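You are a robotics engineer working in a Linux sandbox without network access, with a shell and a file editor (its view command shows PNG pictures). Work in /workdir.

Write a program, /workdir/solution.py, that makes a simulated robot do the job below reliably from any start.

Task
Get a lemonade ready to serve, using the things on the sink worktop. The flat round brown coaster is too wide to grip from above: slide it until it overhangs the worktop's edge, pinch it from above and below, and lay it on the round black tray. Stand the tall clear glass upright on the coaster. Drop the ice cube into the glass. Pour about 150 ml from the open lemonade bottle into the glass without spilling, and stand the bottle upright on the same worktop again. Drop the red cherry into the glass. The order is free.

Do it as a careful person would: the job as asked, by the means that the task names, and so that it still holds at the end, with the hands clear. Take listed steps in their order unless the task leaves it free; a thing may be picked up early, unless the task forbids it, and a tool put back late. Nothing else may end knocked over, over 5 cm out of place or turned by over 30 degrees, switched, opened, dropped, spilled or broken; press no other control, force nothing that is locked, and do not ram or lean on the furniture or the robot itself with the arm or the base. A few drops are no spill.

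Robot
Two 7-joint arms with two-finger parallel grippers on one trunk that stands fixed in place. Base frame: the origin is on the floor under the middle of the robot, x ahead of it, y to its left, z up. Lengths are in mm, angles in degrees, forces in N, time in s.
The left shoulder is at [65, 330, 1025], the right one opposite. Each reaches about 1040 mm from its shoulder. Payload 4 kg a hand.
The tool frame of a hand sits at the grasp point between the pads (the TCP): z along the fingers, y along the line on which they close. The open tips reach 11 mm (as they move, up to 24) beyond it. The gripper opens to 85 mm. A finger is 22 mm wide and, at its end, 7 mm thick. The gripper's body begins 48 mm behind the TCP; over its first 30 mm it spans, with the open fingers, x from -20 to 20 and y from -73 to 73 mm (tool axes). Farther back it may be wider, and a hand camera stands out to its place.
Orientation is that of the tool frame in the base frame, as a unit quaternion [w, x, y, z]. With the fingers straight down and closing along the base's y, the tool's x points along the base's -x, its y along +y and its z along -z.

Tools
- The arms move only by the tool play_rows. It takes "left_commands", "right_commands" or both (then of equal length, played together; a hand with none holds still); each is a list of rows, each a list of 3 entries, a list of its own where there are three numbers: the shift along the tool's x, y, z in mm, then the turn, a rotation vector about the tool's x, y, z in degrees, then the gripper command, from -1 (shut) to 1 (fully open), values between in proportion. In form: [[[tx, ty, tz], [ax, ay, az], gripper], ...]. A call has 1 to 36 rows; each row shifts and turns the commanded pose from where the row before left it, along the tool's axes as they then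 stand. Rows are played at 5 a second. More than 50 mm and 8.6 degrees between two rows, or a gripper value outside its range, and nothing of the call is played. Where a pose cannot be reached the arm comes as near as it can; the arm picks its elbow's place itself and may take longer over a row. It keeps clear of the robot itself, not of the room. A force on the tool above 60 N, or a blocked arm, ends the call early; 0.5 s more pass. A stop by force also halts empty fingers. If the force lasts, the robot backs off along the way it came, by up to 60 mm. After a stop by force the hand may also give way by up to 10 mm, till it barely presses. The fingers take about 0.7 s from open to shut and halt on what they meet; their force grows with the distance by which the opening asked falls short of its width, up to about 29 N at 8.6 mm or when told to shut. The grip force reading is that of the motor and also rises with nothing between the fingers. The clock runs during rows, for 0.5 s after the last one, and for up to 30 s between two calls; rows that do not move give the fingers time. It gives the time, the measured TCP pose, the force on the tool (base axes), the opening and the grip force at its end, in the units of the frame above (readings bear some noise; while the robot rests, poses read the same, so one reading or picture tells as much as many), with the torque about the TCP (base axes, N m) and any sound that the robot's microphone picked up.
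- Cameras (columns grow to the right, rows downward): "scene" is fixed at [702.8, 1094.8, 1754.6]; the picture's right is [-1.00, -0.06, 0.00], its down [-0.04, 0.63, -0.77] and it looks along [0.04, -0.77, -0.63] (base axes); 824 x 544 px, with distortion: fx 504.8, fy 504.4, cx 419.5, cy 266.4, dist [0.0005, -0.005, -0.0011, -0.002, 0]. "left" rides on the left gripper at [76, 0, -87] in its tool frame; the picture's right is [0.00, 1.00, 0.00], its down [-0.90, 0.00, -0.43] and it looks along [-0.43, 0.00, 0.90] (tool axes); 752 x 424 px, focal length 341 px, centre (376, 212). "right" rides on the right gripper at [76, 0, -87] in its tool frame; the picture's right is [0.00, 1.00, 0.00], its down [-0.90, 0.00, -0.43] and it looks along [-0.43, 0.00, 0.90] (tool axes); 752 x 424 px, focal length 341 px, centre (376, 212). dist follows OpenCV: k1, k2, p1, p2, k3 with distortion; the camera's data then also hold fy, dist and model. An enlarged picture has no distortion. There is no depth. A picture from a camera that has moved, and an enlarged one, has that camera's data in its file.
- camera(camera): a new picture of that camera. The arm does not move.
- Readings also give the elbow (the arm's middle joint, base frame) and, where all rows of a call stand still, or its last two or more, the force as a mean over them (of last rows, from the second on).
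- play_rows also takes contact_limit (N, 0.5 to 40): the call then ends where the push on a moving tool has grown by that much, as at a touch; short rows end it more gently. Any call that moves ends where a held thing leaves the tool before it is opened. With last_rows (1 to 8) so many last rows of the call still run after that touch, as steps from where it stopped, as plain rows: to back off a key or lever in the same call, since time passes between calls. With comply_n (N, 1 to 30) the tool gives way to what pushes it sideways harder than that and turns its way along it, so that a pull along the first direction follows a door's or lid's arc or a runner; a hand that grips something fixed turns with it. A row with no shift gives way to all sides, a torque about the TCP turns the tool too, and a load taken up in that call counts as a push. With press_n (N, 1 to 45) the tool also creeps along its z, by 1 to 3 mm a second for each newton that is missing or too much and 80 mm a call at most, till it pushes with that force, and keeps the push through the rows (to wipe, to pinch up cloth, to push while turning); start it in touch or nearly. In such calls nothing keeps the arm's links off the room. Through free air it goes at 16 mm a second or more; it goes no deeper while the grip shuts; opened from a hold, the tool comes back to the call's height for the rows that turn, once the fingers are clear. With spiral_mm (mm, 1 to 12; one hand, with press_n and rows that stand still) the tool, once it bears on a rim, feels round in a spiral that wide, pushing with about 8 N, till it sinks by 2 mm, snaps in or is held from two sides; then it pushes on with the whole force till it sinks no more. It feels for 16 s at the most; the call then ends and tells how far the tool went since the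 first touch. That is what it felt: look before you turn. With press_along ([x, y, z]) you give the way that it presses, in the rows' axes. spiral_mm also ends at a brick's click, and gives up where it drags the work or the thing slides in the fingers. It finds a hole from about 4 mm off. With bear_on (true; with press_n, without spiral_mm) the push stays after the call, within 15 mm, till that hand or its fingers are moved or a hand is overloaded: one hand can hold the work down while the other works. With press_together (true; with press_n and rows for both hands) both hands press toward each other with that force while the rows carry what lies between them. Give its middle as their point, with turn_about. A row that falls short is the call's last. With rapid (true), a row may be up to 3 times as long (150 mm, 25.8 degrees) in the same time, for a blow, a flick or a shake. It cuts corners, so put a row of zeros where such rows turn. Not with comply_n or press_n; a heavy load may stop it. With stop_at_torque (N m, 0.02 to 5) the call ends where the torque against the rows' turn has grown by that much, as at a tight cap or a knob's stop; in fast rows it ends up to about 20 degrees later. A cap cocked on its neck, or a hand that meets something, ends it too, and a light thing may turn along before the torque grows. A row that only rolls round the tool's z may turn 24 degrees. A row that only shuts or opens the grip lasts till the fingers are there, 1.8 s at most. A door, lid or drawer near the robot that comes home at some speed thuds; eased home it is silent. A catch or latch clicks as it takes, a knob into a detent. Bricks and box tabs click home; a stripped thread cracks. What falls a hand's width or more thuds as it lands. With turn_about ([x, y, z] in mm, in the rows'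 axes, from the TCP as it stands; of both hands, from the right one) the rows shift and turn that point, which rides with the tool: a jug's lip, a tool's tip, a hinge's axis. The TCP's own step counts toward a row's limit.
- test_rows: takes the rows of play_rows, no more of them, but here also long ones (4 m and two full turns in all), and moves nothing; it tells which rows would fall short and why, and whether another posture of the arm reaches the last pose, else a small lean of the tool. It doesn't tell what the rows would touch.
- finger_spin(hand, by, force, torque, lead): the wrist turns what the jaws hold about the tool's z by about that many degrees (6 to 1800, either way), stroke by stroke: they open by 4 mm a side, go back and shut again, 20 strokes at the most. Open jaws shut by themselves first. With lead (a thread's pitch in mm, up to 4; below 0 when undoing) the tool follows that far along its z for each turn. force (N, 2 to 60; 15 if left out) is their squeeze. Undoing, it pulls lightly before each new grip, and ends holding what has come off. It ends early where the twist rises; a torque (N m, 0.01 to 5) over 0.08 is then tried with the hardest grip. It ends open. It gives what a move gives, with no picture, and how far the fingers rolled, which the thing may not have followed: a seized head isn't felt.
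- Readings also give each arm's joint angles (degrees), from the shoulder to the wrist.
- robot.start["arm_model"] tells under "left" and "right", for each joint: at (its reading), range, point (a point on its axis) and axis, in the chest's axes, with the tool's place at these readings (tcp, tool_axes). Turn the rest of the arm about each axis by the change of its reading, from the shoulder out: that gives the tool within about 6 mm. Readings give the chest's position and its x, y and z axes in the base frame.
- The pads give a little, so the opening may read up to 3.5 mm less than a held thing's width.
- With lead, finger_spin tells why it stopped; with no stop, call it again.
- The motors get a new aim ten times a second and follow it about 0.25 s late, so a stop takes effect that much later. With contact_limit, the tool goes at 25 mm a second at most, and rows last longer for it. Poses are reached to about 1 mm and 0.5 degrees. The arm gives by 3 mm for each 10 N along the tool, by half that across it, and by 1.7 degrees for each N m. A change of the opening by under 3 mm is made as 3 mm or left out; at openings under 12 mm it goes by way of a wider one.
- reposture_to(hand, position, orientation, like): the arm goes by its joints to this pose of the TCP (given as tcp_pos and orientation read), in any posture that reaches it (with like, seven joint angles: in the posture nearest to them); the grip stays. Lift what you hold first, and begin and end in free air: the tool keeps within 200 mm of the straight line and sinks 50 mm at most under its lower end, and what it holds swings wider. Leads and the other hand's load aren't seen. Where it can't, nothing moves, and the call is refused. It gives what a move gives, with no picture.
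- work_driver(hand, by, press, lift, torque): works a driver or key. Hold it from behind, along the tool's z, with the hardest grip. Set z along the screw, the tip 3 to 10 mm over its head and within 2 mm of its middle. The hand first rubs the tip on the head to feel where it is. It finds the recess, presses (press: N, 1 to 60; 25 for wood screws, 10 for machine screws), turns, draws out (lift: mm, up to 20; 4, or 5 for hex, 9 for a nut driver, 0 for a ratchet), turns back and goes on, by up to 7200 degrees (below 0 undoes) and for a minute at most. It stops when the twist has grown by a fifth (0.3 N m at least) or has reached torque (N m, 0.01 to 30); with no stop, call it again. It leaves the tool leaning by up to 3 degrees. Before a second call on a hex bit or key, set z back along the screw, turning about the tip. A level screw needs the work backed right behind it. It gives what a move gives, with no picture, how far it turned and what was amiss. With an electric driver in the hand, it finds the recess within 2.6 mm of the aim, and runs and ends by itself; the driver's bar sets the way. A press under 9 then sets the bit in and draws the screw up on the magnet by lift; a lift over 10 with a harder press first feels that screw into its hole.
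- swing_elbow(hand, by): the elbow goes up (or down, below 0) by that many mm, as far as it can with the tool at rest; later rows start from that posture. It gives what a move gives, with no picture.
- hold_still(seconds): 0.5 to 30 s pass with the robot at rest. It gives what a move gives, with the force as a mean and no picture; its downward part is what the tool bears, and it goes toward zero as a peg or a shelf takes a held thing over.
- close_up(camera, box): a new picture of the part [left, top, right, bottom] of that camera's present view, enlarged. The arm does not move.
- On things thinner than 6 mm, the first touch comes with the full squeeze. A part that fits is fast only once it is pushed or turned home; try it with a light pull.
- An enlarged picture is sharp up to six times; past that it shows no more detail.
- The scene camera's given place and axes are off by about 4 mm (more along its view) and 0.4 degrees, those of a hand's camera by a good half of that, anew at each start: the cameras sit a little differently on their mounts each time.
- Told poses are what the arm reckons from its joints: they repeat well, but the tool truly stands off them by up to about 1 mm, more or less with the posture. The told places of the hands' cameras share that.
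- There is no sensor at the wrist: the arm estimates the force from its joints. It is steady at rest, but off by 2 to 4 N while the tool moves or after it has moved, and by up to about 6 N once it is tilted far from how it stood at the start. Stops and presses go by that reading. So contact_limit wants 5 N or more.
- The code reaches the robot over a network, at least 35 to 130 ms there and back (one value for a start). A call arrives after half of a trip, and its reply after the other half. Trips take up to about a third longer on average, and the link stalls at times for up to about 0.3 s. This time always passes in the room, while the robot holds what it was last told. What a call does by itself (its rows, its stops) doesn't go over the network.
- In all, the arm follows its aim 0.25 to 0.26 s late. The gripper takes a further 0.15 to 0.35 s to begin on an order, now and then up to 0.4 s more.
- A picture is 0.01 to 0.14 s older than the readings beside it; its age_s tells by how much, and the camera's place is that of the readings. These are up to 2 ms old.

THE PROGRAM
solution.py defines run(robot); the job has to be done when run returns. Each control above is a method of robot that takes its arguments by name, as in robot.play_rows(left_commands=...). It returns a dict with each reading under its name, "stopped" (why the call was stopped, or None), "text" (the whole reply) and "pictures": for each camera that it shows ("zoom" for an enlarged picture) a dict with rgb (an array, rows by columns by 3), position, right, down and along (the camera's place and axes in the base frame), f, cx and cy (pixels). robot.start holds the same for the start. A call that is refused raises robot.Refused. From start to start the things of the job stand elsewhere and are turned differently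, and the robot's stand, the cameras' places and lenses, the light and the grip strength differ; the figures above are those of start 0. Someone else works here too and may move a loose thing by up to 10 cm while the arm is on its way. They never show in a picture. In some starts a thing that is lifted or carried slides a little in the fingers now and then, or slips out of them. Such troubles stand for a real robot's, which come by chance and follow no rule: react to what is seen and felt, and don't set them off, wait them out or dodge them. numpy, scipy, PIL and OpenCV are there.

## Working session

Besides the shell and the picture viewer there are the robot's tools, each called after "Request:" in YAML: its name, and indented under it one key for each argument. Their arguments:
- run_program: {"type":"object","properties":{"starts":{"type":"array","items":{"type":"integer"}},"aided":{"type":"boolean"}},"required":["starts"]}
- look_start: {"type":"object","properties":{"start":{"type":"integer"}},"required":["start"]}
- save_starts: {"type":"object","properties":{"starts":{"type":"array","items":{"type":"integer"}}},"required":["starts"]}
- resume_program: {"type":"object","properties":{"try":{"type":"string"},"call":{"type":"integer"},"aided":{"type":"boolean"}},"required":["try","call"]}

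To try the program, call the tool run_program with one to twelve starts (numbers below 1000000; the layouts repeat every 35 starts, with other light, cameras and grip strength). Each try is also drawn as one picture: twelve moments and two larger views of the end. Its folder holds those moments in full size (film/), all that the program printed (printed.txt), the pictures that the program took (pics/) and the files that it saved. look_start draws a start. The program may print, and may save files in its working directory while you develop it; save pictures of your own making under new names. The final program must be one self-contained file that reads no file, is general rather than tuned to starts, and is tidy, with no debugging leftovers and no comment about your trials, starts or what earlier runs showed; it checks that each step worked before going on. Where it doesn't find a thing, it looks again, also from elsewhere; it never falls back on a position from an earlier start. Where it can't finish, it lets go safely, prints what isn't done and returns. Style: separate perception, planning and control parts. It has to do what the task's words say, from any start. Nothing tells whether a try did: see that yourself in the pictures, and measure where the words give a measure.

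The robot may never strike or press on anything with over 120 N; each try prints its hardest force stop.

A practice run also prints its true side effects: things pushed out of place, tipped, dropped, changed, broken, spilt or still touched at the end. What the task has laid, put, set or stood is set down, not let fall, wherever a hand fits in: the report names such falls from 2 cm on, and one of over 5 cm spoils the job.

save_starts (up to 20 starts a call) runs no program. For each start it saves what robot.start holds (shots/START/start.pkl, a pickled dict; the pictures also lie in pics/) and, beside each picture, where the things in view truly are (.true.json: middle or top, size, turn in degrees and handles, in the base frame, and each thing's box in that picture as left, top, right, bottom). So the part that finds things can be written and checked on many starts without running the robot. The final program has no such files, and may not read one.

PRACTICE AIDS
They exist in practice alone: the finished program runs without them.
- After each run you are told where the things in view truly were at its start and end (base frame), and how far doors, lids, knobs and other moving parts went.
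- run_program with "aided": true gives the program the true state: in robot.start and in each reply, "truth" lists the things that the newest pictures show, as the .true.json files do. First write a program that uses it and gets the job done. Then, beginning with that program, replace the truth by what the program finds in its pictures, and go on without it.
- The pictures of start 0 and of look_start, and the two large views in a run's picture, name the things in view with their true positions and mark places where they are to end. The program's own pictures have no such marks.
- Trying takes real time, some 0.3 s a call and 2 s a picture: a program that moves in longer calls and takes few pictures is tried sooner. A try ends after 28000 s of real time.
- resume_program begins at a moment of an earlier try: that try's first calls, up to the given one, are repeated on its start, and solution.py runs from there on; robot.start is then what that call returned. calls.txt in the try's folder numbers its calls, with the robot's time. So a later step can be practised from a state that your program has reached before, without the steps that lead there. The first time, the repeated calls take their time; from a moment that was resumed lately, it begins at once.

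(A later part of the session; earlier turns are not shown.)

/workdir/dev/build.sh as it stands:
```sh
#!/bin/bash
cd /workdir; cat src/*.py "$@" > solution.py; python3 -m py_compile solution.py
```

```bash
cd /workdir && dev/build.sh && python dev/lint.py; wc solution.py; sed -n 1,480p solution.py
```

```text
unused ['run']
stage ['plan']
2348 lines; prints 3 open 0 []
  2347  13261 114872 solution.py
"""Get a lemonade ready to serve: coaster on the tray, glass on the coaster, ice, cherry, 150 ml.

The file has four parts. Geometry and the model of the room come first. Perception finds the
things in pictures. Planning chooses a hand and its poses, and moves nothing. Control drives the
robot, and the job at the end puts the steps together and checks each of them.
"""
import copy
import itertools
import math
import random
from contextlib import suppress
from dataclasses import dataclass, field, replace
from functools import cached_property, lru_cache, partial
from typing import Callable

import cv2
import numpy as np
from scipy import ndimage
from scipy.spatial import cKDTree
from scipy.spatial.transform import Rotation

# Sizes of the things, in mm.
WORKTOP_HEIGHT, WORKTOP_DEPTH = 910.0, 610.0
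TRAY_RADIUS, TRAY_RIM, TRAY_FLOOR = 175.0, 24.0, 4.0
COASTER_RADIUS, COASTER_THICKNESS = 50.0, 6.0
GLASS_RADIUS, GLASS_HEIGHT, GLASS_FLOOR = 32.0, 150.0, 14.0
GLASS_BORE = (27.5, 29.5)    # inner radius at the floor and at the rim
BOTTLE_RADIUS, BOTTLE_HEIGHT, MOUTH_RADIUS = 33.0, 232.0, 12.5
ICE_SIDE, ICE_HEIGHT = 26.0, 24.0
CHERRY_RADIUS = 10.0
WIDTHS = {"coaster": COASTER_THICKNESS, "glass": 2 * GLASS_RADIUS, "bottle": 2 * BOTTLE_RADIUS, "ice": ICE_SIDE,
          "cherry": 2 * CHERRY_RADIUS}
MASSES = {"glass": 0.3, "bottle": 0.55}      # kg
SERVING = 150.0                              # ml
DISPLACES = {"ice": 15.0, "cherry": 4.0}     # ml


# ======================================================================
# Geometry
# ======================================================================

UP = np.array([0.0, 0.0, 1.0])


def vec(xy, z):
    return np.array([xy[0], xy[1], z], float)


def unit(v):
    return v / np.linalg.norm(v, axis=-1, keepdims=True)


def heading(degrees):
    """The level unit vector with this azimuth."""
    a = np.radians(degrees)
    return np.array([np.cos(a), np.sin(a), 0.0])


def azimuth_of(v):
    return float(np.degrees(np.arctan2(v[1], v[0])))


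def wrap(degrees, period=360.0):
    return (degrees + period / 2) % period - period / 2


def apart(a, b):
    """Level distance between two points."""
    return math.hypot(a[0] - b[0], a[1] - b[1])


def turn(axis, degrees):
    return cv2.Rodrigues(np.asarray(axis, float) * np.radians(degrees))[0]


def rotation_vector(R):
    """The axis of a rotation, as long as its angle in degrees."""
    return np.degrees(cv2.Rodrigues(R)[0][:, 0])


def aim(azimuth, pitch, roll=0.0):
    """Tool axes: fingers toward the azimuth, pitched down; camera on top at roll 0."""
    level, p = heading(azimuth), np.radians(pitch)
    z = level * np.cos(p) - UP * np.sin(p)
    x = level * np.sin(p) + UP * np.cos(p)
    return np.array([x, heading(azimuth - 90), z]).T @ turn(UP, roll)


def circle(radius, count):
    a = np.arange(count) * 2 * np.pi / count
    return radius * np.column_stack([np.cos(a), np.sin(a), np.zeros(count)])


def gap_to_cylinder(points, place, radius, height):
    """Distance of points from an upright cylinder; below zero inside it."""
    beside = np.sqrt((points[..., 0] - place[0]) ** 2 + (points[..., 1] - place[1]) ** 2) - radius
    return np.maximum(beside, points[..., 2] - place[2] - height)


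@dataclass
class Pose:
    p: np.ndarray
    R: np.ndarray

    def moved(self, shift):
        return Pose(self.p + shift, self.R)

    def backed(self, distance):
        return self.moved(-distance * self.R[:, 2])

    def at_height(self, z):
        return Pose(vec(self.p, z), self.R)

    def place(self, points):
        """Points in the tool frame, given in the base frame."""
        return self.p + np.asarray(points, float) @ self.R.T

    def local(self, points):
        return (np.asarray(points, float) - self.p) @ self.R

    def gap(self, other):
        """Distance in mm and angle in degrees to another pose."""
        return math.hypot(*(other.p - self.p)), math.hypot(*rotation_vector(self.R.T @ other.R))

    def toward(self, other, shares):
        """Poses at these shares of the straight way to another pose."""
        spin = rotation_vector(self.R.T @ other.R)
        return [Pose(self.p + s * (other.p - self.p), self.R @ turn(spin, s)) for s in shares]


def holding(point, at, R):
    """The pose with axes R that puts a point of the tool frame at a place."""
    return Pose(at - R @ point, R)


def sweep(poses, step, angle):
    """The straight ways between the poses, cut into steps no longer and no wider than these."""
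    passed = poses[:1]
    for a, b in zip(poses, poses[1:]):
        distance, degrees = a.gap(b)
        count = 1 + int(max(distance / step, degrees / angle))
        passed += a.toward(b, np.arange(1, count + 1) / count)
    return passed


# ======================================================================
# The room and the hand
# ======================================================================

SHAPES = {  # upright cylinders that enclose a thing: radius, height
    "tray": [(TRAY_RADIUS, TRAY_FLOOR)],
    "coaster": [(COASTER_RADIUS, COASTER_THICKNESS)],
    "glass": [(GLASS_RADIUS, GLASS_HEIGHT)],
    "bottle": [(BOTTLE_RADIUS, 165.0), (24.0, 195.0), (17.0, BOTTLE_HEIGHT)],
    "ice": [(17.0, ICE_HEIGHT)],
    "cherry": [(CHERRY_RADIUS + 1, 2 * CHERRY_RADIUS)],
    "cap": [(16.0, 16.0)],
}
BOTTLE_PROFILE = [(30, 0), (32, 10), (32, 45), (32, 80), (32, 120), (31, 145), (27, 165), (21, 185),
                  (16, 205), (16, 214), (MOUTH_RADIUS, BOTTLE_HEIGHT)]


@lru_cache
def body_points(name):
    """Points on the surface of an upright thing, from the middle of its foot."""
    radius, height = SHAPES[name][0]
    profile = [(radius, z) for z in np.linspace(0, height, 2 + int(height // 50))]
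    return np.vstack([circle(r, 16) + UP * z for r, z in (BOTTLE_PROFILE if name == "bottle" else profile)])


@dataclass
class Worktop:
    """The worktop: a point on its front edge, the azimuth into it, and its free ends along the edge."""
    origin: np.ndarray
    azimuth: float
    right_end: float = -620.0
    left_end: float = 620.0

    @property
    def height(self):
        return self.origin[2]

    def at(self, inward, leftward, above=0.0):
        return self.origin + inward * heading(self.azimuth) + leftward * heading(self.azimuth + 90) + above * UP

    def coordinates(self, points):
        offset = points - self.origin
        return offset @ heading(self.azimuth), offset @ heading(self.azimuth + 90)

    def surface(self, border):
        """Points all over the worktop, but for a border."""
        return np.array([self.at(inward, leftward) for inward in np.linspace(border, WORKTOP_DEPTH - border, 15)
                         for leftward in np.linspace(self.right_end + border, self.left_end - border, 30)])

    def margin(self, points):
        """How far points lie inside the worktop's outline."""
        inward, leftward = self.coordinates(points)
        return np.minimum(np.minimum(inward, WORKTOP_DEPTH - inward),
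                          np.minimum(leftward - self.right_end, self.left_end - leftward))


@dataclass
class World:
    """What is known of the room."""
    worktop: Worktop
    places: dict                                   # name -> middle of the thing's foot
    clutter: list = field(default_factory=list)    # (place, radius, height) of what else stands there
    ice_yaw: float = 0.0
    downhill: float = None                         # where the coaster slopes down, if it may lean on something

    def with_place(self, name, place):
        """The same room with one thing elsewhere, or without it."""
        places = {**self.places, name: place}
        return replace(self, places={key: value for key, value in places.items() if value is not None})

    def with_move(self, name, place):
        """The same room with one thing elsewhere, and with it whatever it bears."""
        old, reach = self.places[name], SHAPES[name][0][0]
        return replace(self, places={key: at + place - old if at[2] > old[2] and apart(at, old) < reach else at
                                     for key, at in self.places.items()}).with_place(name, place)

    def with_fall(self, name, point):
        """The same room with a thing that has come loose above a point, and has not been seen since."""
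        fallen = self.with_place(name, self.set_down(name, point))
        return replace(fallen, downhill=0.0) if name == "coaster" else fallen

    def rests_on(self, name, base, within):
        return name in self.places and base in self.places and apart(self.places[name], self.places[base]) < within

    def set_down(self, name, points):
        """The points at the height at which this thing would stand there."""
        points = np.array(points, float)
        points[..., 2] = self.worktop.height
        for base, reach, rise in (("tray", TRAY_RADIUS - 10, TRAY_FLOOR),
                                  ("coaster", COASTER_RADIUS - 5, COASTER_THICKNESS),
                                  ("glass", GLASS_RADIUS - 5, GLASS_FLOOR)):
            if base == name:
                break
            if base in self.places:
                over = np.linalg.norm((points - self.places[base])[..., :2], axis=-1) < reach
                points[..., 2] = np.where(over, self.places[base][2] + rise, points[..., 2])
        if name == "coaster":
            balanced = np.abs(self.beyond_rim(points)) < 8
            points[..., 2] = np.where(balanced, self.worktop.height + TRAY_RIM, points[..., 2])
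        return points

    def beyond_rim(self, points):
        """How far points lie outside the crest of the tray's rim."""
        return np.linalg.norm((points - self.places["tray"])[..., :2], axis=-1) - (TRAY_RADIUS - 7)

    def cylinders(self, but=()):
        """Place, radius and height of the cylinders that enclose the things."""
        return self.clutter + [(place, *shape) for name, place in self.places.items() if name not in but
                               for shape in SHAPES[name]]

    def bodies(self, but=()):
        """For each of those cylinders: points that enclose it with some room to spare."""
        return [place + np.vstack([circle(radius + 7, 12) + UP * z for z in np.linspace(0, height + 4, 8)])
                for place, radius, height in self.cylinders(but)]

    def rim(self):
        """For each short piece of the tray's rim: points that enclose it."""
        posts = self.places["tray"] + np.array([circle(radius, 24) + UP * z for z in (0, TRAY_RIM + 2)
                                                for radius in (TRAY_RADIUS - 20, TRAY_RADIUS + 4)])
        return list(np.vstack([posts, np.roll(posts, 1, 1)]).swapaxes(0, 1))

    def gap_to_room(self, points):
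        """Distance of points from the worktop, the wall behind it and the tray's floor."""
        inward, _ = self.worktop.coordinates(points)
        gap = np.minimum(np.maximum(-inward, points[..., 2] - self.worktop.height), WORKTOP_DEPTH - 20 - inward)
        return np.minimum(gap, gap_to_cylinder(points, self.places["tray"], *SHAPES["tray"][0]))

    def gap_to_things(self, points, ignore=()):
        """Distance of points from the tray's rim and from the things that are not ignored."""
        gap = np.maximum(np.abs(self.beyond_rim(points)) - 7, points[..., 2] - self.places["tray"][2] - TRAY_RIM)
        for cylinder in self.cylinders(but=("tray", *ignore)):
            gap = np.minimum(gap, gap_to_cylinder(points, *cylinder))
        return gap


# The hand, in its tool frame.
OPEN, WRIST_LENGTH = 85.0, 310.0
EYE = np.array([76.0, 0.0, -87.0])
PAD_POINTS = 16


def fingertip(opening):
    """How far the fingers reach beyond the TCP: they swing forward as they shut."""
    return float(np.sqrt(57.5 ** 2 - (opening / 2 - 5.7) ** 2) - 33.0)


def corners(xs, ys, zs):
    return np.array(list(itertools.product(xs, ys, zs)), float)


def finger_parts(opening, side):
    """Corners of a finger's pad, of its back and of its linkage."""
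    half, tip = opening / 2, fingertip(opening)
    parts = (corners((-11, 11), (half, half + 7), (tip, tip - 20)),
             corners((-14, 14), (half + 14,), (tip - 22,)),
             corners((-14, 14), (half + 31,), (tip - 45,)),
             corners((-18, 18), (62 + 0.2 * half,), (-64 - 0.55 * half,)))
    return [part * [1, side, 1] for part in parts]


@lru_cache
def hand_points(opening):
    """Points on the surface of hand and wrist; the pads come first."""
    left, right = finger_parts(opening, 1), finger_parts(opening, -1)
    rings = [circle(radius, 12) + UP * z for radius, z in
             ((39, -85), (39, -120), (43, -155), (43, -190), (43, -225), (47, -260), (58, -WRIST_LENGTH))]
    fittings = [corners((-20, 0, 20), (-20, 0, 20), (-58,)), corners((64, 94), (-15, 15), (-76, -108)),
                corners((-62,), (-16, 16), (-72, -110)), corners((60, 85), (-45, 0, 45), (-140, -165))]
    return np.vstack([left[0], right[0], *left[1:], *right[1:], *rings, *fittings])


@dataclass
class Hold:
    """A thing in the fingers."""
    name: str
    foot: np.ndarray      # middle of its foot, in the tool frame
    upright: np.ndarray   # the tool's axes when it was taken

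    @classmethod
    def of(cls, name, place, pose):
        return cls(name, pose.local(place), pose.R)

    def point(self, offset):
        """In the tool frame: the point of the thing that lay at this offset from its foot."""
        return self.foot + offset @ self.upright

    def slid(self, shift):
        return replace(self, foot=self.point(shift))

    @cached_property
    def points(self):
        return self.point(body_points(self.name))

    @property
    def azimuth(self):
        """Where the hand pointed when it took the thing."""
        return azimuth_of(self.upright[:, 2])

    def level(self, azimuth):
        """Tool axes that keep the thing upright while the hand points toward this azimuth."""
        return turn(UP, azimuth - self.azimuth) @ self.upright


# ======================================================================
# Perception
# ======================================================================

class Camera:
    """Where a camera stands and how it maps the room."""

    def __init__(self, data):
        self.position = np.array(data["position"], float)
        self.axes = np.array([data["right"], data["down"], data["along"]], float)
        self.focal = np.float32([data["f"], data.get("fy", data["f"])])
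        self.centre = np.float32([data["cx"], data["cy"]])
        self.dist = np.float32(data.get("dist", np.zeros(5)))
        self.size = np.array(data["rgb"].shape[1::-1])

    def project(self, points):
        offsets = (np.asarray(points) - self.position).astype(np.float32)
        seen = (offsets.reshape(-1, 3) @ self.axes.T.astype(np.float32)).reshape(offsets.shape)
        depth = np.maximum(seen[..., 2], 1.0)
        x, y = seen[..., 0] / depth, seen[..., 1] / depth
        if self.dist.any():
            k1, k2, p1, p2, k3 = self.dist
            r = np.minimum(x * x + y * y, 2.0)
            bulge = 1 + r * (k1 + r * (k2 + r * k3))
            x, y = (x * bulge + 2 * p1 * x * y + p2 * (r + 2 * x * x),
                    y * bulge + 2 * p2 * x * y + p1 * (r + 2 * y * y))
        (fx, fy), (cx, cy) = self.focal, self.centre
        return np.stack([x * fx + cx, y * fy + cy], -1)

    def pixel_size(self, points):
        """Millimetres per pixel at points."""
        return np.maximum((points - self.position) @ self.axes[2], 1.0) / self.focal[0]

    def in_frame(self, pose):
        """The same view, with the camera's place given in another frame."""
        other = copy.copy(self)
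        other.position, other.axes = pose.local(self.position), self.axes @ pose.R
        return other

    def box_around(self, points):
        """The part of the picture, in its own proportions, that holds these points."""
        pixels = np.clip(self.project(points), 0, self.size)
        share = np.clip((np.ptp(pixels, axis=0) / self.size).max(), 1 / 6, 1.0)
        corner = np.clip((pixels.min(0) + pixels.max(0) - share * self.size) / 2, 0, (1 - share) * self.size)
        return [int(value) for value in (*corner, *(corner + share * self.size))]


class Picture(Camera):
    """A picture and the maps that are derived from it."""

    def __init__(self, data, hidden=()):
        """hidden: the corners of bodies that are known to block the view."""
        super().__init__(data)
        self.rgb = data["rgb"]
        logs = self.logs()
        self.free = self.masked(np.ones(logs.shape[:2], np.float32), hidden)
        gx, gy = (cv2.Scharr(logs, cv2.CV_32F, *order) / 32 for order in ((1, 0), (0, 1)))
        squares = np.dstack([(gx * gx - gy * gy).mean(2), (2 * gx * gy).mean(2), (gx * gx + gy * gy).mean(2)])
        squares *= cv2.erode(self.free, np.ones((5, 5)))[..., None]
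        energy = cv2.GaussianBlur(squares[..., 2], (0, 0), min(self.focal[0] / 200, 8.0))
        grain = max(4 * float(np.median(energy[self.free > 0])), 2e-5)
        hues = logs[..., :2] - logs[..., 1:]
        hues -= np.median(hues[self.free > 0], 0)
        self.tints = cv2.pyrDown(np.dstack([hues, np.abs(hues).sum(2), np.log1p(energy / grain)]))
        self.edge_maps = list(self.edges(squares, grain))

    def logs(self):
        return np.log(cv2.GaussianBlur(self.rgb.astype(np.float32), (0, 0), 0.7) + 25.0)

    @staticmethod
    def edges(squares, grain):
        """Ever coarser maps of the doubled direction of lines, as long as each line stands out (0 to 1)."""
        near = cv2.GaussianBlur(squares, (0, 0), 0.9)
        for level in range(4):
            around = cv2.GaussianBlur(near[..., 2], (0, 0), 3.0)
            yield near[..., :2] / (0.7 * near[..., 2] + 0.6 * around + grain * 0.5 ** (level / 2))[..., None]
            near = cv2.GaussianBlur(cv2.pyrDown(near), (0, 0), 0.5)

    def masked(self, mask, bodies):
        for body in bodies:
            ahead = body[(body - self.position) @ self.axes[2] > 10]
            if len(ahead) > 2:
                outline = cv2.convexHull(np.clip(self.project(ahead), -30000, 30000).astype(np.int32))
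                cv2.fillConvexPoly(mask, outline, 0.0)
        return mask

    def without(self, bodies, beyond=None):
        """The same picture without the parts that show these bodies, or that lie beyond an area."""
        other = copy.copy(self)
        other.free = self.masked(self.free.copy(), bodies)
        if beyond is not None:
            other.free *= 1 - self.masked(np.ones_like(self.free), [beyond])
        return other

    @staticmethod
    def sample(image, pixels):
        """The values of a map at these pixels; zero outside of it."""
        flat = pixels.reshape(-1, 2)
        padded = np.zeros((-(-len(flat) // 1024) * 1024, 2), np.float32)
        padded[:len(flat)] = flat
        values = cv2.remap(image, padded.reshape(-1, 1024, 2), None, cv2.INTER_LINEAR)
        return values.reshape(len(padded), -1)[:len(flat)].reshape(pixels.shape[:-1] + image.shape[2:])

    def shows(self, points):
        return self.sample(self.free, self.project(points))

    def tint(self, points, weights):
        """A weighted sum of redness, yellowness, saturation and texture at the points, and whether they are in view."""
        pixels = self.project(points)
        return self.sample(self.tints, pixels / 2) @ np.float32(weights), self.sample(self.free, pixels)

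    def support(self, points, tangents, tolerance):
        """How well a line in the picture runs along each tangent, within so many mm of its point."""
        pixels = self.project(points)
        along = self.project(points + tangents) - pixels
        a, b = along[..., 0], along[..., 1]
        width = tolerance / np.median(self.pixel_size(points.reshape(-1, 3)[::7]))
        level = int(np.clip(round(math.log2(width)), 0, 3))
        found = self.sample(self.edge_maps[level], pixels / 2 ** level)
        return (found[..., 0] * (b * b - a * a) - found[..., 1] * 2 * a * b) / (a * a + b * b + 1e-12)


def arc(radius, height, count, spread=180.0):
    """Points and tangents of a level circle, so many degrees to either side of the x axis."""
    outward = np.array([heading(spread * ((2 * k + 1) / count - 1)) for k in range(count)])
    return np.stack([outward * radius + UP * height, np.cross(UP, outward)], 1)


def flanks(profile, count):
    """Points and tangents of both sides of a round body with this profile of radii and heights."""
    lines = []
    for (r0, z0), (r1, z1) in zip(profile, profile[1:]):
```

```bash
cd /workdir && sed -n 480,1000p solution.py
```

```text
    for (r0, z0), (r1, z1) in zip(profile, profile[1:]):
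        for side, share in itertools.product((1, -1), (np.arange(count) + 0.5) / count):
            step = np.array([0.0, side * (r1 - r0), z1 - z0])
            lines.append([np.array([0.0, side * r0, z0]) + share * step, unit(step)])
    return np.array(lines)


def rings(count, *sizes, spread=180.0):
    return np.vstack([arc(radius, height, count, spread)[:, 0] for radius, height in sizes])


def weighted_mean(values, weights):
    return (values * weights).sum(-1) / (weights.sum(-1) + 1e-3)


@dataclass
class Pattern:
    """How a thing looks. Points are given from the middle of its foot, with x toward the camera."""
    lines: np.ndarray             # points and tangents of its edges
    tint: tuple = None            # weights of the tints by which it stands out, scaled to give about 1
    inside: np.ndarray = None     # points that have this colour
    outside: np.ndarray = None    # points beside it, which have not
    sides: np.ndarray = None      # for a thing that is not round: from where each edge shows, as azimuth and spread

    def match(self, picture, places, tolerance):
        """Per place: how well the picture agrees with the pattern (up to 1), and how much of it is in view."""
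        toward = unit((picture.position - places) * [1, 1, 0] + 1e-6)
        axes = np.stack([toward, np.cross(UP, toward), np.broadcast_to(UP, toward.shape)], 1)
        facing = 1.0
        if self.sides is not None:
            azimuths = np.degrees(np.arctan2(toward[:, 1:2], toward[:, :1]))
            axes, facing = np.eye(3), np.abs(wrap(azimuths - self.sides[:, 0])) < self.sides[:, 1]
        points = places[:, None] + self.lines[:, 0] @ axes
        seen = picture.shows(points) * facing
        score = weighted_mean(picture.support(points, self.lines[:, 1] @ axes, tolerance), seen)
        if self.tint:
            within = weighted_mean(*picture.tint(places[:, None] + self.inside @ axes, self.tint))
            beside, shown = picture.tint(places[:, None] + self.outside @ axes, self.tint)
            usual = weighted_mean(beside, shown)
            contrast = within - usual - weighted_mean(np.abs(beside - usual[:, None]), shown)
            score = np.sqrt(np.maximum(score, 0) * np.maximum(np.tanh(contrast), 0)) * (shown.mean(1) > 0.3)
        return score, seen.sum(1) / (seen * 0 + facing).sum(1)

    def score(self, pictures, places, tolerance):
        """The agreement of all pictures that show each place."""
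        total, weight = np.zeros((2, len(places)))
        probes = self.lines[::len(self.lines) // 4, 0]
        for picture in pictures:
            in_view = np.flatnonzero(picture.shows(places[:, None] + probes).any(1))
            for part in np.split(in_view, range(2000, len(in_view), 2000)) if len(in_view) else ():
                score, seen = self.match(picture, places[part], tolerance)
                total[part] += score * seen ** 2
                weight[part] += seen ** 2
        return total / (weight + 0.2)


CUBE_LINES = (  # the camera's azimuth from a face's normal, its spread; places along and up that face, on level lines
    (0, 28, ((1.5, 12), (4.5, 12), (2.5, 1), (2.5, 24))),
    (45, 20, ((-2, 0.5), (1, 0.5), (4, 0.5), (7, 0.5), (5, 12))),
    (90, 25, ((-6, 11.5), (-2, 15), (2, 19), (6, 22))),
    (135, 20, ((-6, 12), (-6, 15), (-3, 14), (-3, 17.5), (0, 18), (4, 19))),
    (180, 28, ((1, 12.5), (3.5, 12.5), (6, 12.5))))


def cube_pattern(yaw):
    """The outline of the ice cube and the lines of its refraction, which differ with the side it is seen from."""
    lines, sides = [], []
    for normal, sense in itertools.product(yaw + np.arange(0, 360, 90), (1, -1)):
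        out, along = heading(normal), heading(normal + 90 * sense)
        for azimuth, spread, spots in CUBE_LINES:
            lines += [[12.7 * out + offset * along + height * UP, along] for offset, height in spots]
            sides += [(normal + azimuth * sense, spread)] * len(spots)
        lines += [[reach * (out + along) + height * UP, UP] for reach, height in ((9.4, 14), (12, 10))]
        sides += [(normal + 135 * sense, 30)] * 2
    return Pattern(np.array(lines), (0, -1.5, 0, 1.2), rings(8, (7, 12), (14, 12)), rings(16, (36, 12)),
                   np.array(sides))


def leaning_pattern(downhill):
    """The outline of the coaster where it leans on something and slopes down toward this azimuth."""
    lines = arc(COASTER_RADIUS, 0, 32) @ turn(heading(downhill + 90), 18).T + np.array([20 * UP, np.zeros(3)])
    return Pattern(lines, sides=np.full((len(lines), 2), 360.0))


ICE_YAWS = np.arange(0.0, 90.0, 7.5)
DOWNHILLS = [None, *range(0, 360, 30)]
PATTERNS = {  # for each thing, one pattern for each way in which it may be turned
    "tray": [Pattern(np.vstack([arc(172, 20.5, 44), arc(158.5, 6, 20)]))],
    "coaster": [Pattern(arc(COASTER_RADIUS, 5, 32)), *map(leaning_pattern, DOWNHILLS[1:])],
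    "glass": [Pattern(np.vstack([arc(31, 149.3, 40), arc(30, 3, 4, 60), flanks([(29.5, 15), (30.5, 140)], 7)]))],
    "bottle": [Pattern(np.vstack([arc(32, 60.5, 12, 75), arc(33, 123, 12, 75), arc(15.5, 217, 12, 100),
                                  flanks([(32, 62), (30, 95), (33, 123), (31, 150), (12, 208)], 3)]), (0, 2.5, 0, 0),
                       rings(8, (32, 63), (33, 120), (15.5, 217), spread=70),
                       np.vstack([rings(6, (32, 50), (15, 205), spread=60), flanks([(42, 70), (42, 125)], 4)[:, 0]]))],
    "ice": [cube_pattern(yaw) for yaw in ICE_YAWS],
    "cherry": [Pattern(arc(CHERRY_RADIUS, CHERRY_RADIUS, 12), (2.5, 0, 0, 0), rings(6, (3, 10), (7, 10)),
                       rings(12, (18, 10)))],
    "cap": [Pattern(np.vstack([arc(16, 16, 12), flanks([(16, 2), (16, 14)], 2)]), (0, 2, 0, 0),
                    rings(6, (6, 16), (13, 14)), rings(12, (32, 8)))],
}


@dataclass
class Sighting:
    score: float
    place: np.ndarray
    variant: int = 0


def grid(centre, reach, step):
    """Points of a level square around a centre, in rows and columns."""
    offsets = np.arange(-round(reach / step), round(reach / step) + 1) * step
    x, y = np.meshgrid(offsets, offsets, indexing="ij")
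    return centre + np.stack([x, y, np.zeros_like(x)], -1)


def best_of(patterns, pictures, places, tolerance):
    scores = np.array([pattern.score(pictures, places, tolerance) for pattern in patterns])
    variant, index = np.unravel_index(scores.argmax(), scores.shape)
    return Sighting(float(scores.max()), places[index], int(variant))


def sharpen(patterns, pictures, place, reach, tolerance):
    """The best fit near a place, to a fraction of a millimetre."""
    rough = best_of(patterns, pictures, grid(place, reach, reach / 3).reshape(-1, 3), max(tolerance, reach / 3))
    if reach > 2.5:
        return sharpen(patterns, pictures, rough.place, reach / 3, tolerance)
    return rough


def candidates(patterns, pictures, places, step, allowed=True, count=6):
    """The likeliest places in a grid."""
    flat, allowed = places.reshape(-1, 3), np.broadcast_to(allowed, places.shape[:2])
    scores = np.full(allowed.shape, -1.0)
    scores[allowed] = np.max([p.score(pictures, flat[allowed.ravel()], 0.7 * step) for p in patterns[::4]], 0)
    peaks = np.flatnonzero((scores == ndimage.maximum_filter(scores, 5)) & allowed)
    return flat[peaks[np.argsort(-scores.ravel()[peaks])[:count]]]


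SEEN = {"tray": 0.33, "coaster": 0.42, "glass": 0.48, "bottle": 0.43, "ice": 0.44, "cherry": 0.5, "cap": 0.45}
STAYS = 1.4         # how much more a sighting counts at the place where the thing was before
MOVED_BY = 130.0    # how far from its last place a thing is looked for at first


def find_eye(picture):
    """Where a hand's camera truly sits, from the open finger pads in a picture given in the tool frame."""
    rear, front = -26.7, 7.1
    edges = (((11, 43.8, rear), (11, 43.8, front), 8), ((11, 49, rear), (11, 49, front), 6),
             ((-10.6, 42.4, rear), (-10.6, 42.4, front), 8), ((11, 43, front), (11, 48, front), 4),
             ((-10.6, 43, rear), (-10.6, 45.4, rear), 2), ((11, 45, rear), (11, 48, rear), 3))
    lines = np.array([[a + (b - a) * (k + 0.5) / count, unit(b - a)] for *ends, count in edges for side in (1, -1)
                      for a, b in [np.array(ends) * [1, side, 1]] for k in range(count)])
    eye = EYE
    for step, tolerance in ((2.0, 1.0), (0.7, 0.5), (0.25, 0.25)):
        eyes = eye + step * corners(*[range(-4, 5)] * 3)
        scores = picture.support(lines[:, 0] + (picture.position - eyes)[:, None], lines[:, 1], tolerance).mean(1)
        eye = eyes[scores.argmax()]
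    return eye if scores.max() > 0.65 else EYE


def glare(picture, worktop):
    """The patch of the worktop under a hand's camera, in which the hand itself is mirrored."""
    return vec(picture.position, worktop.height) + circle(0.55 * (picture.position[2] - worktop.height), 12)


def sightings(world, name, pictures, centre=None):
    """Places at which a thing seems to be, best first: around a centre, or anywhere on the worktop."""
    worktop = world.worktop
    if name in ("ice", "cap"):
        others = world.bodies(but=("tray", name)) + world.rim()
        pictures = [picture.without(others + [glare(picture, worktop)] * (centre is not None), worktop.surface(8))
                    for picture in pictures]
    places = grid(worktop.at(300, 0), 700.0, 6.0) if centre is None else grid(centre, MOVED_BY, 6.0)
    places = world.set_down(name, places)
    allowed = worktop.margin(places) > (-10 if name == "coaster" else 20)
    for cylinder in world.clutter:
        allowed &= gap_to_cylinder(places, *cylinder) > 0
    patterns = PATTERNS[name][:1] if name == "coaster" and world.downhill is None else PATTERNS[name]
    rough = candidates(patterns, pictures, places, 6.0, allowed)
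    found = [sharpen(patterns, pictures, place, 6.0, 1.5) for place in rough]
    return sorted(found, key=lambda s: -s.score) or [Sighting(0.0, worktop.at(300, 0))]


def noted(world, name, sighting):
    if name == "ice":
        world = replace(world, ice_yaw=ICE_YAWS[sighting.variant])
    if name == "coaster":
        world = replace(world, downhill=DOWNHILLS[sighting.variant])
    return (world.with_move if name in world.places else world.with_place)(name, sighting.place)


def find_near(world, name, pictures):
    """The sighting of a thing near its last place, or None."""
    last = world.places[name]
    found = [replace(s, score=s.score * (STAYS if apart(s.place, last) < 15 else 1.0))
             for s in sightings(world, name, pictures, last)]
    return max((s for s in found if s.score >= SEEN[name]), key=lambda s: s.score, default=None)


def notice_moves(world, pictures, but):
    """The room, with the large things that are plainly seen elsewhere than before at their new places."""
    for name in ("tray", "glass", "bottle"):
        if name in world.places and name not in but and pictures[0].shows(world.places[name] + UP * 20):
            found = find_near(world, name, pictures)
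            if found and found.score > 0.55 and apart(found.place, world.places[name]) > 25:
                world = noted(world, name, found)
    return world


def find_things(world, names, pictures):
    """The room, with those of these things that are plainly seen on the worktop."""
    for name in names:
        found = sightings(world, name, pictures)[0]
        if found.score >= SEEN[name]:
            world = noted(world, name, found)
    return world


def line_scores(pictures, origin, normals, offsets, span, tolerance):
    """Support for level lines, one for each normal and each offset from the origin."""
    scores = []
    for normal in normals:
        along = np.cross(UP, normal)
        points = origin + offsets[:, None, None] * normal + span[:, None] * along
        seen = np.array([picture.shows(points) for picture in pictures])
        found = np.array([picture.support(points, along, tolerance) for picture in pictures])
        scores.append((found * seen).sum((0, 2)) / (seen.sum((0, 2)) + len(span) / 4))
    return np.array(scores)


def nearest_line(scores, offsets):
    """The offset of the first clear line, going outward."""
    peaks = (scores == ndimage.maximum_filter1d(scores, 7)) & (scores >= 0.6 * scores.max())
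    return float(offsets[peaks.argmax()])


def find_worktop(pictures, tray):
    """The edges of the worktop on which the tray lies."""
    along, offsets = np.linspace(-450, 450, 60), np.arange(TRAY_RADIUS + 10, 450, 3.0)
    azimuths = azimuth_of(tray) + np.arange(-70, 70, 1.0)
    front, back = (line_scores(pictures, tray, [sign * heading(a) for a in azimuths], offsets, along, 4.0)
                   for sign in (-1, 1))
    azimuths = azimuths[(front.max(1) + back.max(1) / 2).argmax()] + np.arange(-2, 2, 0.2)
    offsets = np.arange(TRAY_RADIUS + 10, 450, 1.0)
    front = line_scores(pictures, tray, [-heading(a) for a in azimuths], offsets, along, 1.0)
    azimuth = azimuths[front.max(1).argmax()]
    origin = tray - heading(azimuth) * nearest_line(front[front.max(1).argmax()], offsets)
    offsets = np.arange(TRAY_RADIUS + 60, 800, 2.0)
    ends = line_scores(pictures, origin + heading(azimuth) * 280, [heading(azimuth - 90), heading(azimuth + 90)],
                       offsets, np.linspace(-240, 240, 40), 2.0)
    right, left = (nearest_line(scores, offsets) if scores.max() > 0.25 else offsets[-1] for scores in ends)
    return Worktop(origin, azimuth, -right, left)


def find_tray(pictures, centre, reach, step):
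    rough = candidates(PATTERNS["tray"], pictures, grid(centre, reach, step), step, count=3)
    return max((sharpen(PATTERNS["tray"], pictures, place, step, 1.5) for place in rough), key=lambda s: s.score)


def find_room(pictures):
    """The worktop and the tray on it, or None."""
    rough = find_tray(pictures, np.array([600.0, 0.0, WORKTOP_HEIGHT]), 800.0, 10.0)
    heights = [find_tray(pictures, rough.place + UP * rise, 30.0, 6.0) for rise in range(-24, 25, 8)]
    tray = max(heights, key=lambda s: s.score - abs(s.place[2] - WORKTOP_HEIGHT) / 100)
    return World(find_worktop(pictures, tray.place), {"tray": tray.place}) if tray.score > 0.2 else None


def unexplored(world):
    """The room, as if anything up to a bottle's height stood all over the worktop."""
    return replace(world, clutter=[(world.worktop.at(320, left), 340, 240) for left in range(-600, 601, 200)])


def find_clutter(world, pictures):
    """Tall things that are no part of the job: columns that are coloured from every side."""
    places = grid(world.worktop.at(300, 0), 700, 10.0)
    places = places[world.worktop.margin(places) > 0]
    columns = places[:, None] + UP * np.arange(15, 200, 15.0)[:, None]
    world = replace(world, clutter=[])
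    while len(world.clutter) < 6:
        views = [picture.without(world.bodies(but=("tray", "glass", "ice"))) for picture in pictures]
        saturation, seen = np.array([view.tint(columns, (0, 0, 1, 0)) for view in views]).swapaxes(0, 1)
        votes = ((saturation > 0.4) * seen).sum(0)
        solid = np.where(votes > 0.7 * seen.sum(0) + 1.5, votes, 0.0)
        strength = solid.sum(1) * ((solid > 0).sum(1) >= 3)
        part = (strength > 0) & (np.linalg.norm(places - places[strength.argmax()], axis=1) < 55)
        if part.sum() < 4:
            break
        world.clutter.append((np.average(places[part], 0, strength[part]), 60.0, 280.0))
    return world


def find_all(pictures):
    """The worktop and what is plainly seen on it, or None. The ice is too faint to be sure of from afar."""
    world = find_room(pictures)
    if world is None:
        return None
    return find_clutter(find_things(world, ("bottle", "coaster", "cherry", "cap", "glass"), pictures), pictures)


def novelty(before, after, glass):
    """How much the lower part of the glass differs between two pictures from one place, against their grain."""
    across = np.cross(UP, unit(vec(before.position - glass, 0.0)))
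    plane = np.array([across, UP, np.zeros(3)])
    patch = glass + UP * (GLASS_FLOOR + 22) + grid(np.zeros(3), 36, 0.5) @ plane
    inside = (np.abs((patch - glass) @ across) < 24) & (before.shows(patch) * after.shows(patch) > 0.5)
    if inside.mean() < 0.3:
        return 0.0

    def details(picture, shifts):
        logs = picture.logs()
        for shift in shifts:
            values = picture.sample(logs, picture.project(patch + shift))
            yield values - cv2.GaussianBlur(values, (0, 0), 10)

    new, = details(after, [np.zeros(3)])
    change = np.min([cv2.GaussianBlur(((new - old) ** 2).mean(2), (0, 0), 2)
                     for old in details(before, grid(np.zeros(3), 1.5, 0.5).reshape(-1, 3) @ plane)], 0)[inside]
    return float(np.sqrt(np.percentile(change, 98) / np.percentile(change, 25)))


def inner_radius(height):
    return np.interp(height, (GLASS_FLOOR, GLASS_HEIGHT), GLASS_BORE)


def volume_up_to(height):
    """What the glass holds up to this height over its foot, in ml."""
    low, high = GLASS_BORE[0], inner_radius(height)
    return math.pi * (height - GLASS_FLOOR) * (low * low + low * high + high * high) / 3000


class Gauge:
    """Reads the level in the glass for a camera that stands still: the lemonade changes the look of the far wall."""

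    HEIGHTS = np.arange(10.0, 145.0, 0.5)
    WET = 0.022    # the change in relative brightness from which the wall counts as wet

    def __init__(self, picture, glass, filled):
        """filled: the ml that are in the glass already."""
        far = -arc(1.0, 0.0, 31, 60)[:, 0] @ turn(UP, azimuth_of(picture.position - glass)).T
        heights = self.HEIGHTS[:, None, None]
        self.pixels = picture.project(glass + inner_radius(heights) * far + heights * UP)
        self.open = np.array([filled == 0 or volume_up_to(height) > filled for height in self.HEIGHTS])
        self.dry, self.has_risen = [self.wall(picture)], False

    def wall(self, picture):
        return picture.sample(picture.logs(), self.pixels)

    def read(self, picture):
        """The ml up to the surface; None if it is not seen to have risen."""
        wall = self.wall(picture)
        change = wall - np.array(self.dry)
        change -= np.median(change[:, self.HEIGHTS > 105], (1, 2), keepdims=True)
        strength = np.percentile(np.abs(change).mean(3).min(0), 25, axis=1)
        wet = np.cumsum(np.clip(strength / self.WET - 1, -1, 1) * self.open)
        if wet.max() >= 8:
            self.has_risen = True
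            return volume_up_to(max(GLASS_FLOOR, self.HEIGHTS[wet.argmax()]))
        if not self.has_risen:
            self.dry.append(wall)
        return None


NECK = Pattern(np.vstack([arc(15.5, 217, 20), arc(MOUTH_RADIUS - 1, BOTTLE_HEIGHT, 12),
                          flanks([(28, 162), (13, 205)], 5)]),
               (0, 4.0, 0, 0), rings(12, (14.5, 217)), rings(12, (21, 217), (8, 200)))

HELD = {"glass": PATTERNS["glass"][0], "bottle": NECK}


def find_slide(picture, pose, hold, sideways):
    """How far the held glass or bottle is seen off its place in the hand: along itself, and along the fingers."""
    if hold.name not in HELD:
        return np.zeros(3)
    view = picture.in_frame(Pose(pose.place(hold.foot), pose.R @ hold.upright.T))
    shifts = np.array([along * UP + across * heading(hold.azimuth) for along in np.arange(-76.0, 25.0)
                       for across in np.arange(-sideways, sideways + 1.0, 1.5)])
    scores, seen = HELD[hold.name].match(view, shifts, 1.5)
    scores *= seen > 0.3
    best = shifts[scores.argmax()]
    return best if scores.max() > 0.48 and np.linalg.norm(best) > 3.5 else np.zeros(3)


# ======================================================================
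# Planning
# ======================================================================

SIDES = ("right", "left")
OTHER = {"left": "right", "right": "left"}


class Arm:
    """Kinematics of one arm, for many postures at once (angles in degrees)."""

    ELBOW, WRIST = 13, 20    # among the points along the arm

    def __init__(self, model, chest, chest_axes):
        axes = np.array(chest_axes, float)
        self.rest = np.array(model["at"])
        self.low, self.high = np.array(model["range"]).T
        self.points = np.array(chest) + np.array(model["point"]) @ axes
        self.axes = unit(np.array(model["axis"]) @ axes)
        self.tcp = np.array(chest) + np.array(model["tcp"]) @ axes
        self.tool = (np.array(model["tool_axes"]) @ axes).T
        self.skews = np.array([np.cross(np.eye(3), a) for a in self.axes])
        self.shoulder = vec(self.points[0], self.points[1][2])

    def forward(self, q):
        """TCP, tool axes, and a point on and the direction of each joint's axis."""
        angles = np.radians(q - self.rest)[..., None, None]
        R = np.eye(3) + np.sin(angles) * self.skews + (1 - np.cos(angles)) * (self.skews @ self.skews)
        for k in range(1, 7):
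            R[:, k] = R[:, k - 1] @ R[:, k]
        spans = np.diff(np.vstack([self.points, self.tcp]), axis=0)
        ends = self.points[0] + np.cumsum((R @ spans[..., None])[..., 0], 1)
        points = np.concatenate([np.tile(self.points[0], (len(q), 1, 1)), ends[:, :-1]], 1)
        return ends[:, -1], R[:, -1] @ self.tool, points, (R @ self.axes[..., None])[..., 0]

    def links(self, q):
        """Points along the arm, from its base to the TCP."""
        tcp, _, joints, _ = self.forward(q)
        knots = [joints[:, 0] - UP * 150, joints[:, 1], joints[:, 3], joints[:, 5], tcp]
        shares = np.linspace(0, 1, 7)[:, None, None]
        return np.concatenate([a + shares * (b - a) for a, b in zip(knots, knots[1:])]).transpose(1, 0, 2)

    def solve(self, q, poses, rounds, raise_elbow=False):
        """Postures near q that reach the poses, and what they miss in mm."""
        p, R, lever = np.array([pose.p for pose in poses]), np.array([pose.R for pose in poses]), 250.0
        low, high = np.minimum(self.low, q), np.maximum(self.high, q)
        for step in range(rounds + 1):
            at, axes_now, points, axes = self.forward(q)
            rest = R @ axes_now.transpose(0, 2, 1)
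            sine = (rest - rest.transpose(0, 2, 1))[:, [2, 0, 1], [1, 2, 0]] / 2 + 1e-9
            angle = np.arctan2(np.linalg.norm(sine, axis=1), (np.trace(rest, axis1=1, axis2=2) - 1) / 2)
            error = np.hstack([p - at, lever * angle[:, None] * unit(sine)])
            miss = np.linalg.norm(error, axis=1)
            if step == rounds:
                return q, miss
            J = np.concatenate([np.cross(axes, at[:, None] - points), lever * axes], 2)
            inverse = J @ np.linalg.inv(J.transpose(0, 2, 1) @ J + 100.0 * np.eye(6))
            wish = np.zeros_like(q)
            if raise_elbow and step < rounds - 2:
                wish[:, :3] = np.cross(axes[:, :3], points[:, 3:4] - points[:, :3])[..., 2] / 1500
                wish[:, 2] -= 0.05 * np.radians(q[:, 2])
                wish += 0.01 * (np.maximum(self.low + 25 - q, 0) - np.maximum(q - self.high + 25, 0))
            error -= np.einsum("njk,nj->nk", J, wish)
            change = np.degrees(wish + np.einsum("njk,nk->nj", inverse, error))
            change /= np.maximum(1.0, np.abs(change).max(1, keepdims=True) / 25.0)
            q = np.clip(q + change, low, high)

    def postures_for(self, poses):
        """Elbow-up postures for the poses: all with the wrist bent down, then all with it bent up."""
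        poses = poses * 2
        R = np.array([pose.R for pose in poses])
        wrist = np.array([pose.backed(WRIST_LENGTH).p for pose in poses]) - self.shoulder
        q = np.tile([0.0, 25.0, 0.0, 95.0, 0.0, 50.0, 0.0], (len(poses), 1))
        q[:, 0] = np.degrees(np.arctan2(wrist[:, 1], wrist[:, 0])) * np.sign(self.axes[0][2])
        q[len(poses) // 2:, 5] *= -1
        _, axes_now, _, axes = self.forward(q)
        rest = axes_now.transpose(0, 2, 1) @ R
        roll = np.arctan2(rest[:, 1, 0] - rest[:, 0, 1], rest[:, 0, 0] + rest[:, 1, 1])
        q[:, 6] = np.degrees(roll) * np.sign(np.einsum("nk,nk->n", axes[:, 6], axes_now[:, :, 2]))
        return self.solve(np.clip(q, self.low, self.high), poses, 25, raise_elbow=True)[0]

    def elbow_height(self, q):
        return self.links(q)[:, self.ELBOW, 2] - self.shoulder[2]

    def moment(self, links, load):
        """The moment of the arm's weight about the shoulder in N m, with a load of so many kg in the hand."""
        levers = (links - self.shoulder)[..., :2] / 100
        own = 2 * levers[:, self.ELBOW] + 2 * levers[:, self.WRIST] + levers[:, -1]
        return np.linalg.norm(own + load[:, None] * levers[:, -1], axis=1)

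    def swivel(self, links):
        """Degrees by which the plane of upper arm and forearm leans to one side."""
        normals = unit(np.cross(links[:, self.ELBOW] - self.shoulder, links[:, self.WRIST] - self.shoulder) + 1e-6)
        return np.degrees(np.arcsin(np.abs(normals[:, 2])))

    def slack(self, q):
        """Degrees left to the nearest joint limit."""
        return np.minimum(q - self.low, self.high - q).min(-1)


MARGIN = 6.0    # that the hand keeps from things


@dataclass
class Leg:
    """Poses that a hand passes in straight lines, and what it must keep clear on the way."""
    poses: list
    cost: float = 0.0
    opening: float = OPEN
    ignore: tuple = ()       # things that the hand or its load is meant to touch
    carries: Hold = None
    takes: Hold = None       # what the hand holds after this leg
    looks: int = 2           # how many of the first poses are for looking at the thing to be taken
    margin: float = MARGIN
    tilt: object = None


@dataclass
class Plan:
    """Legs for one hand, one after the other, with the joint angles at their poses."""
    side: str
    poses: tuple = ()
    postures: tuple = ()
    hold: Hold = None
    legs: tuple = ()
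    cost: float = 0.0

    @property
    def last_leg(self):
        """The same plan from where its last leg begins."""
        count = len(self.legs[-1].poses) + 1
        return replace(self, poses=self.poses[-count:], postures=self.postures[-count:])

    def way_along(self, leg):
        return list(self.poses[-1:] or leg.poses[:1]) + leg.poses


class Judge:
    """Tells which legs an arm can follow without touching anything, and ranks them."""
```

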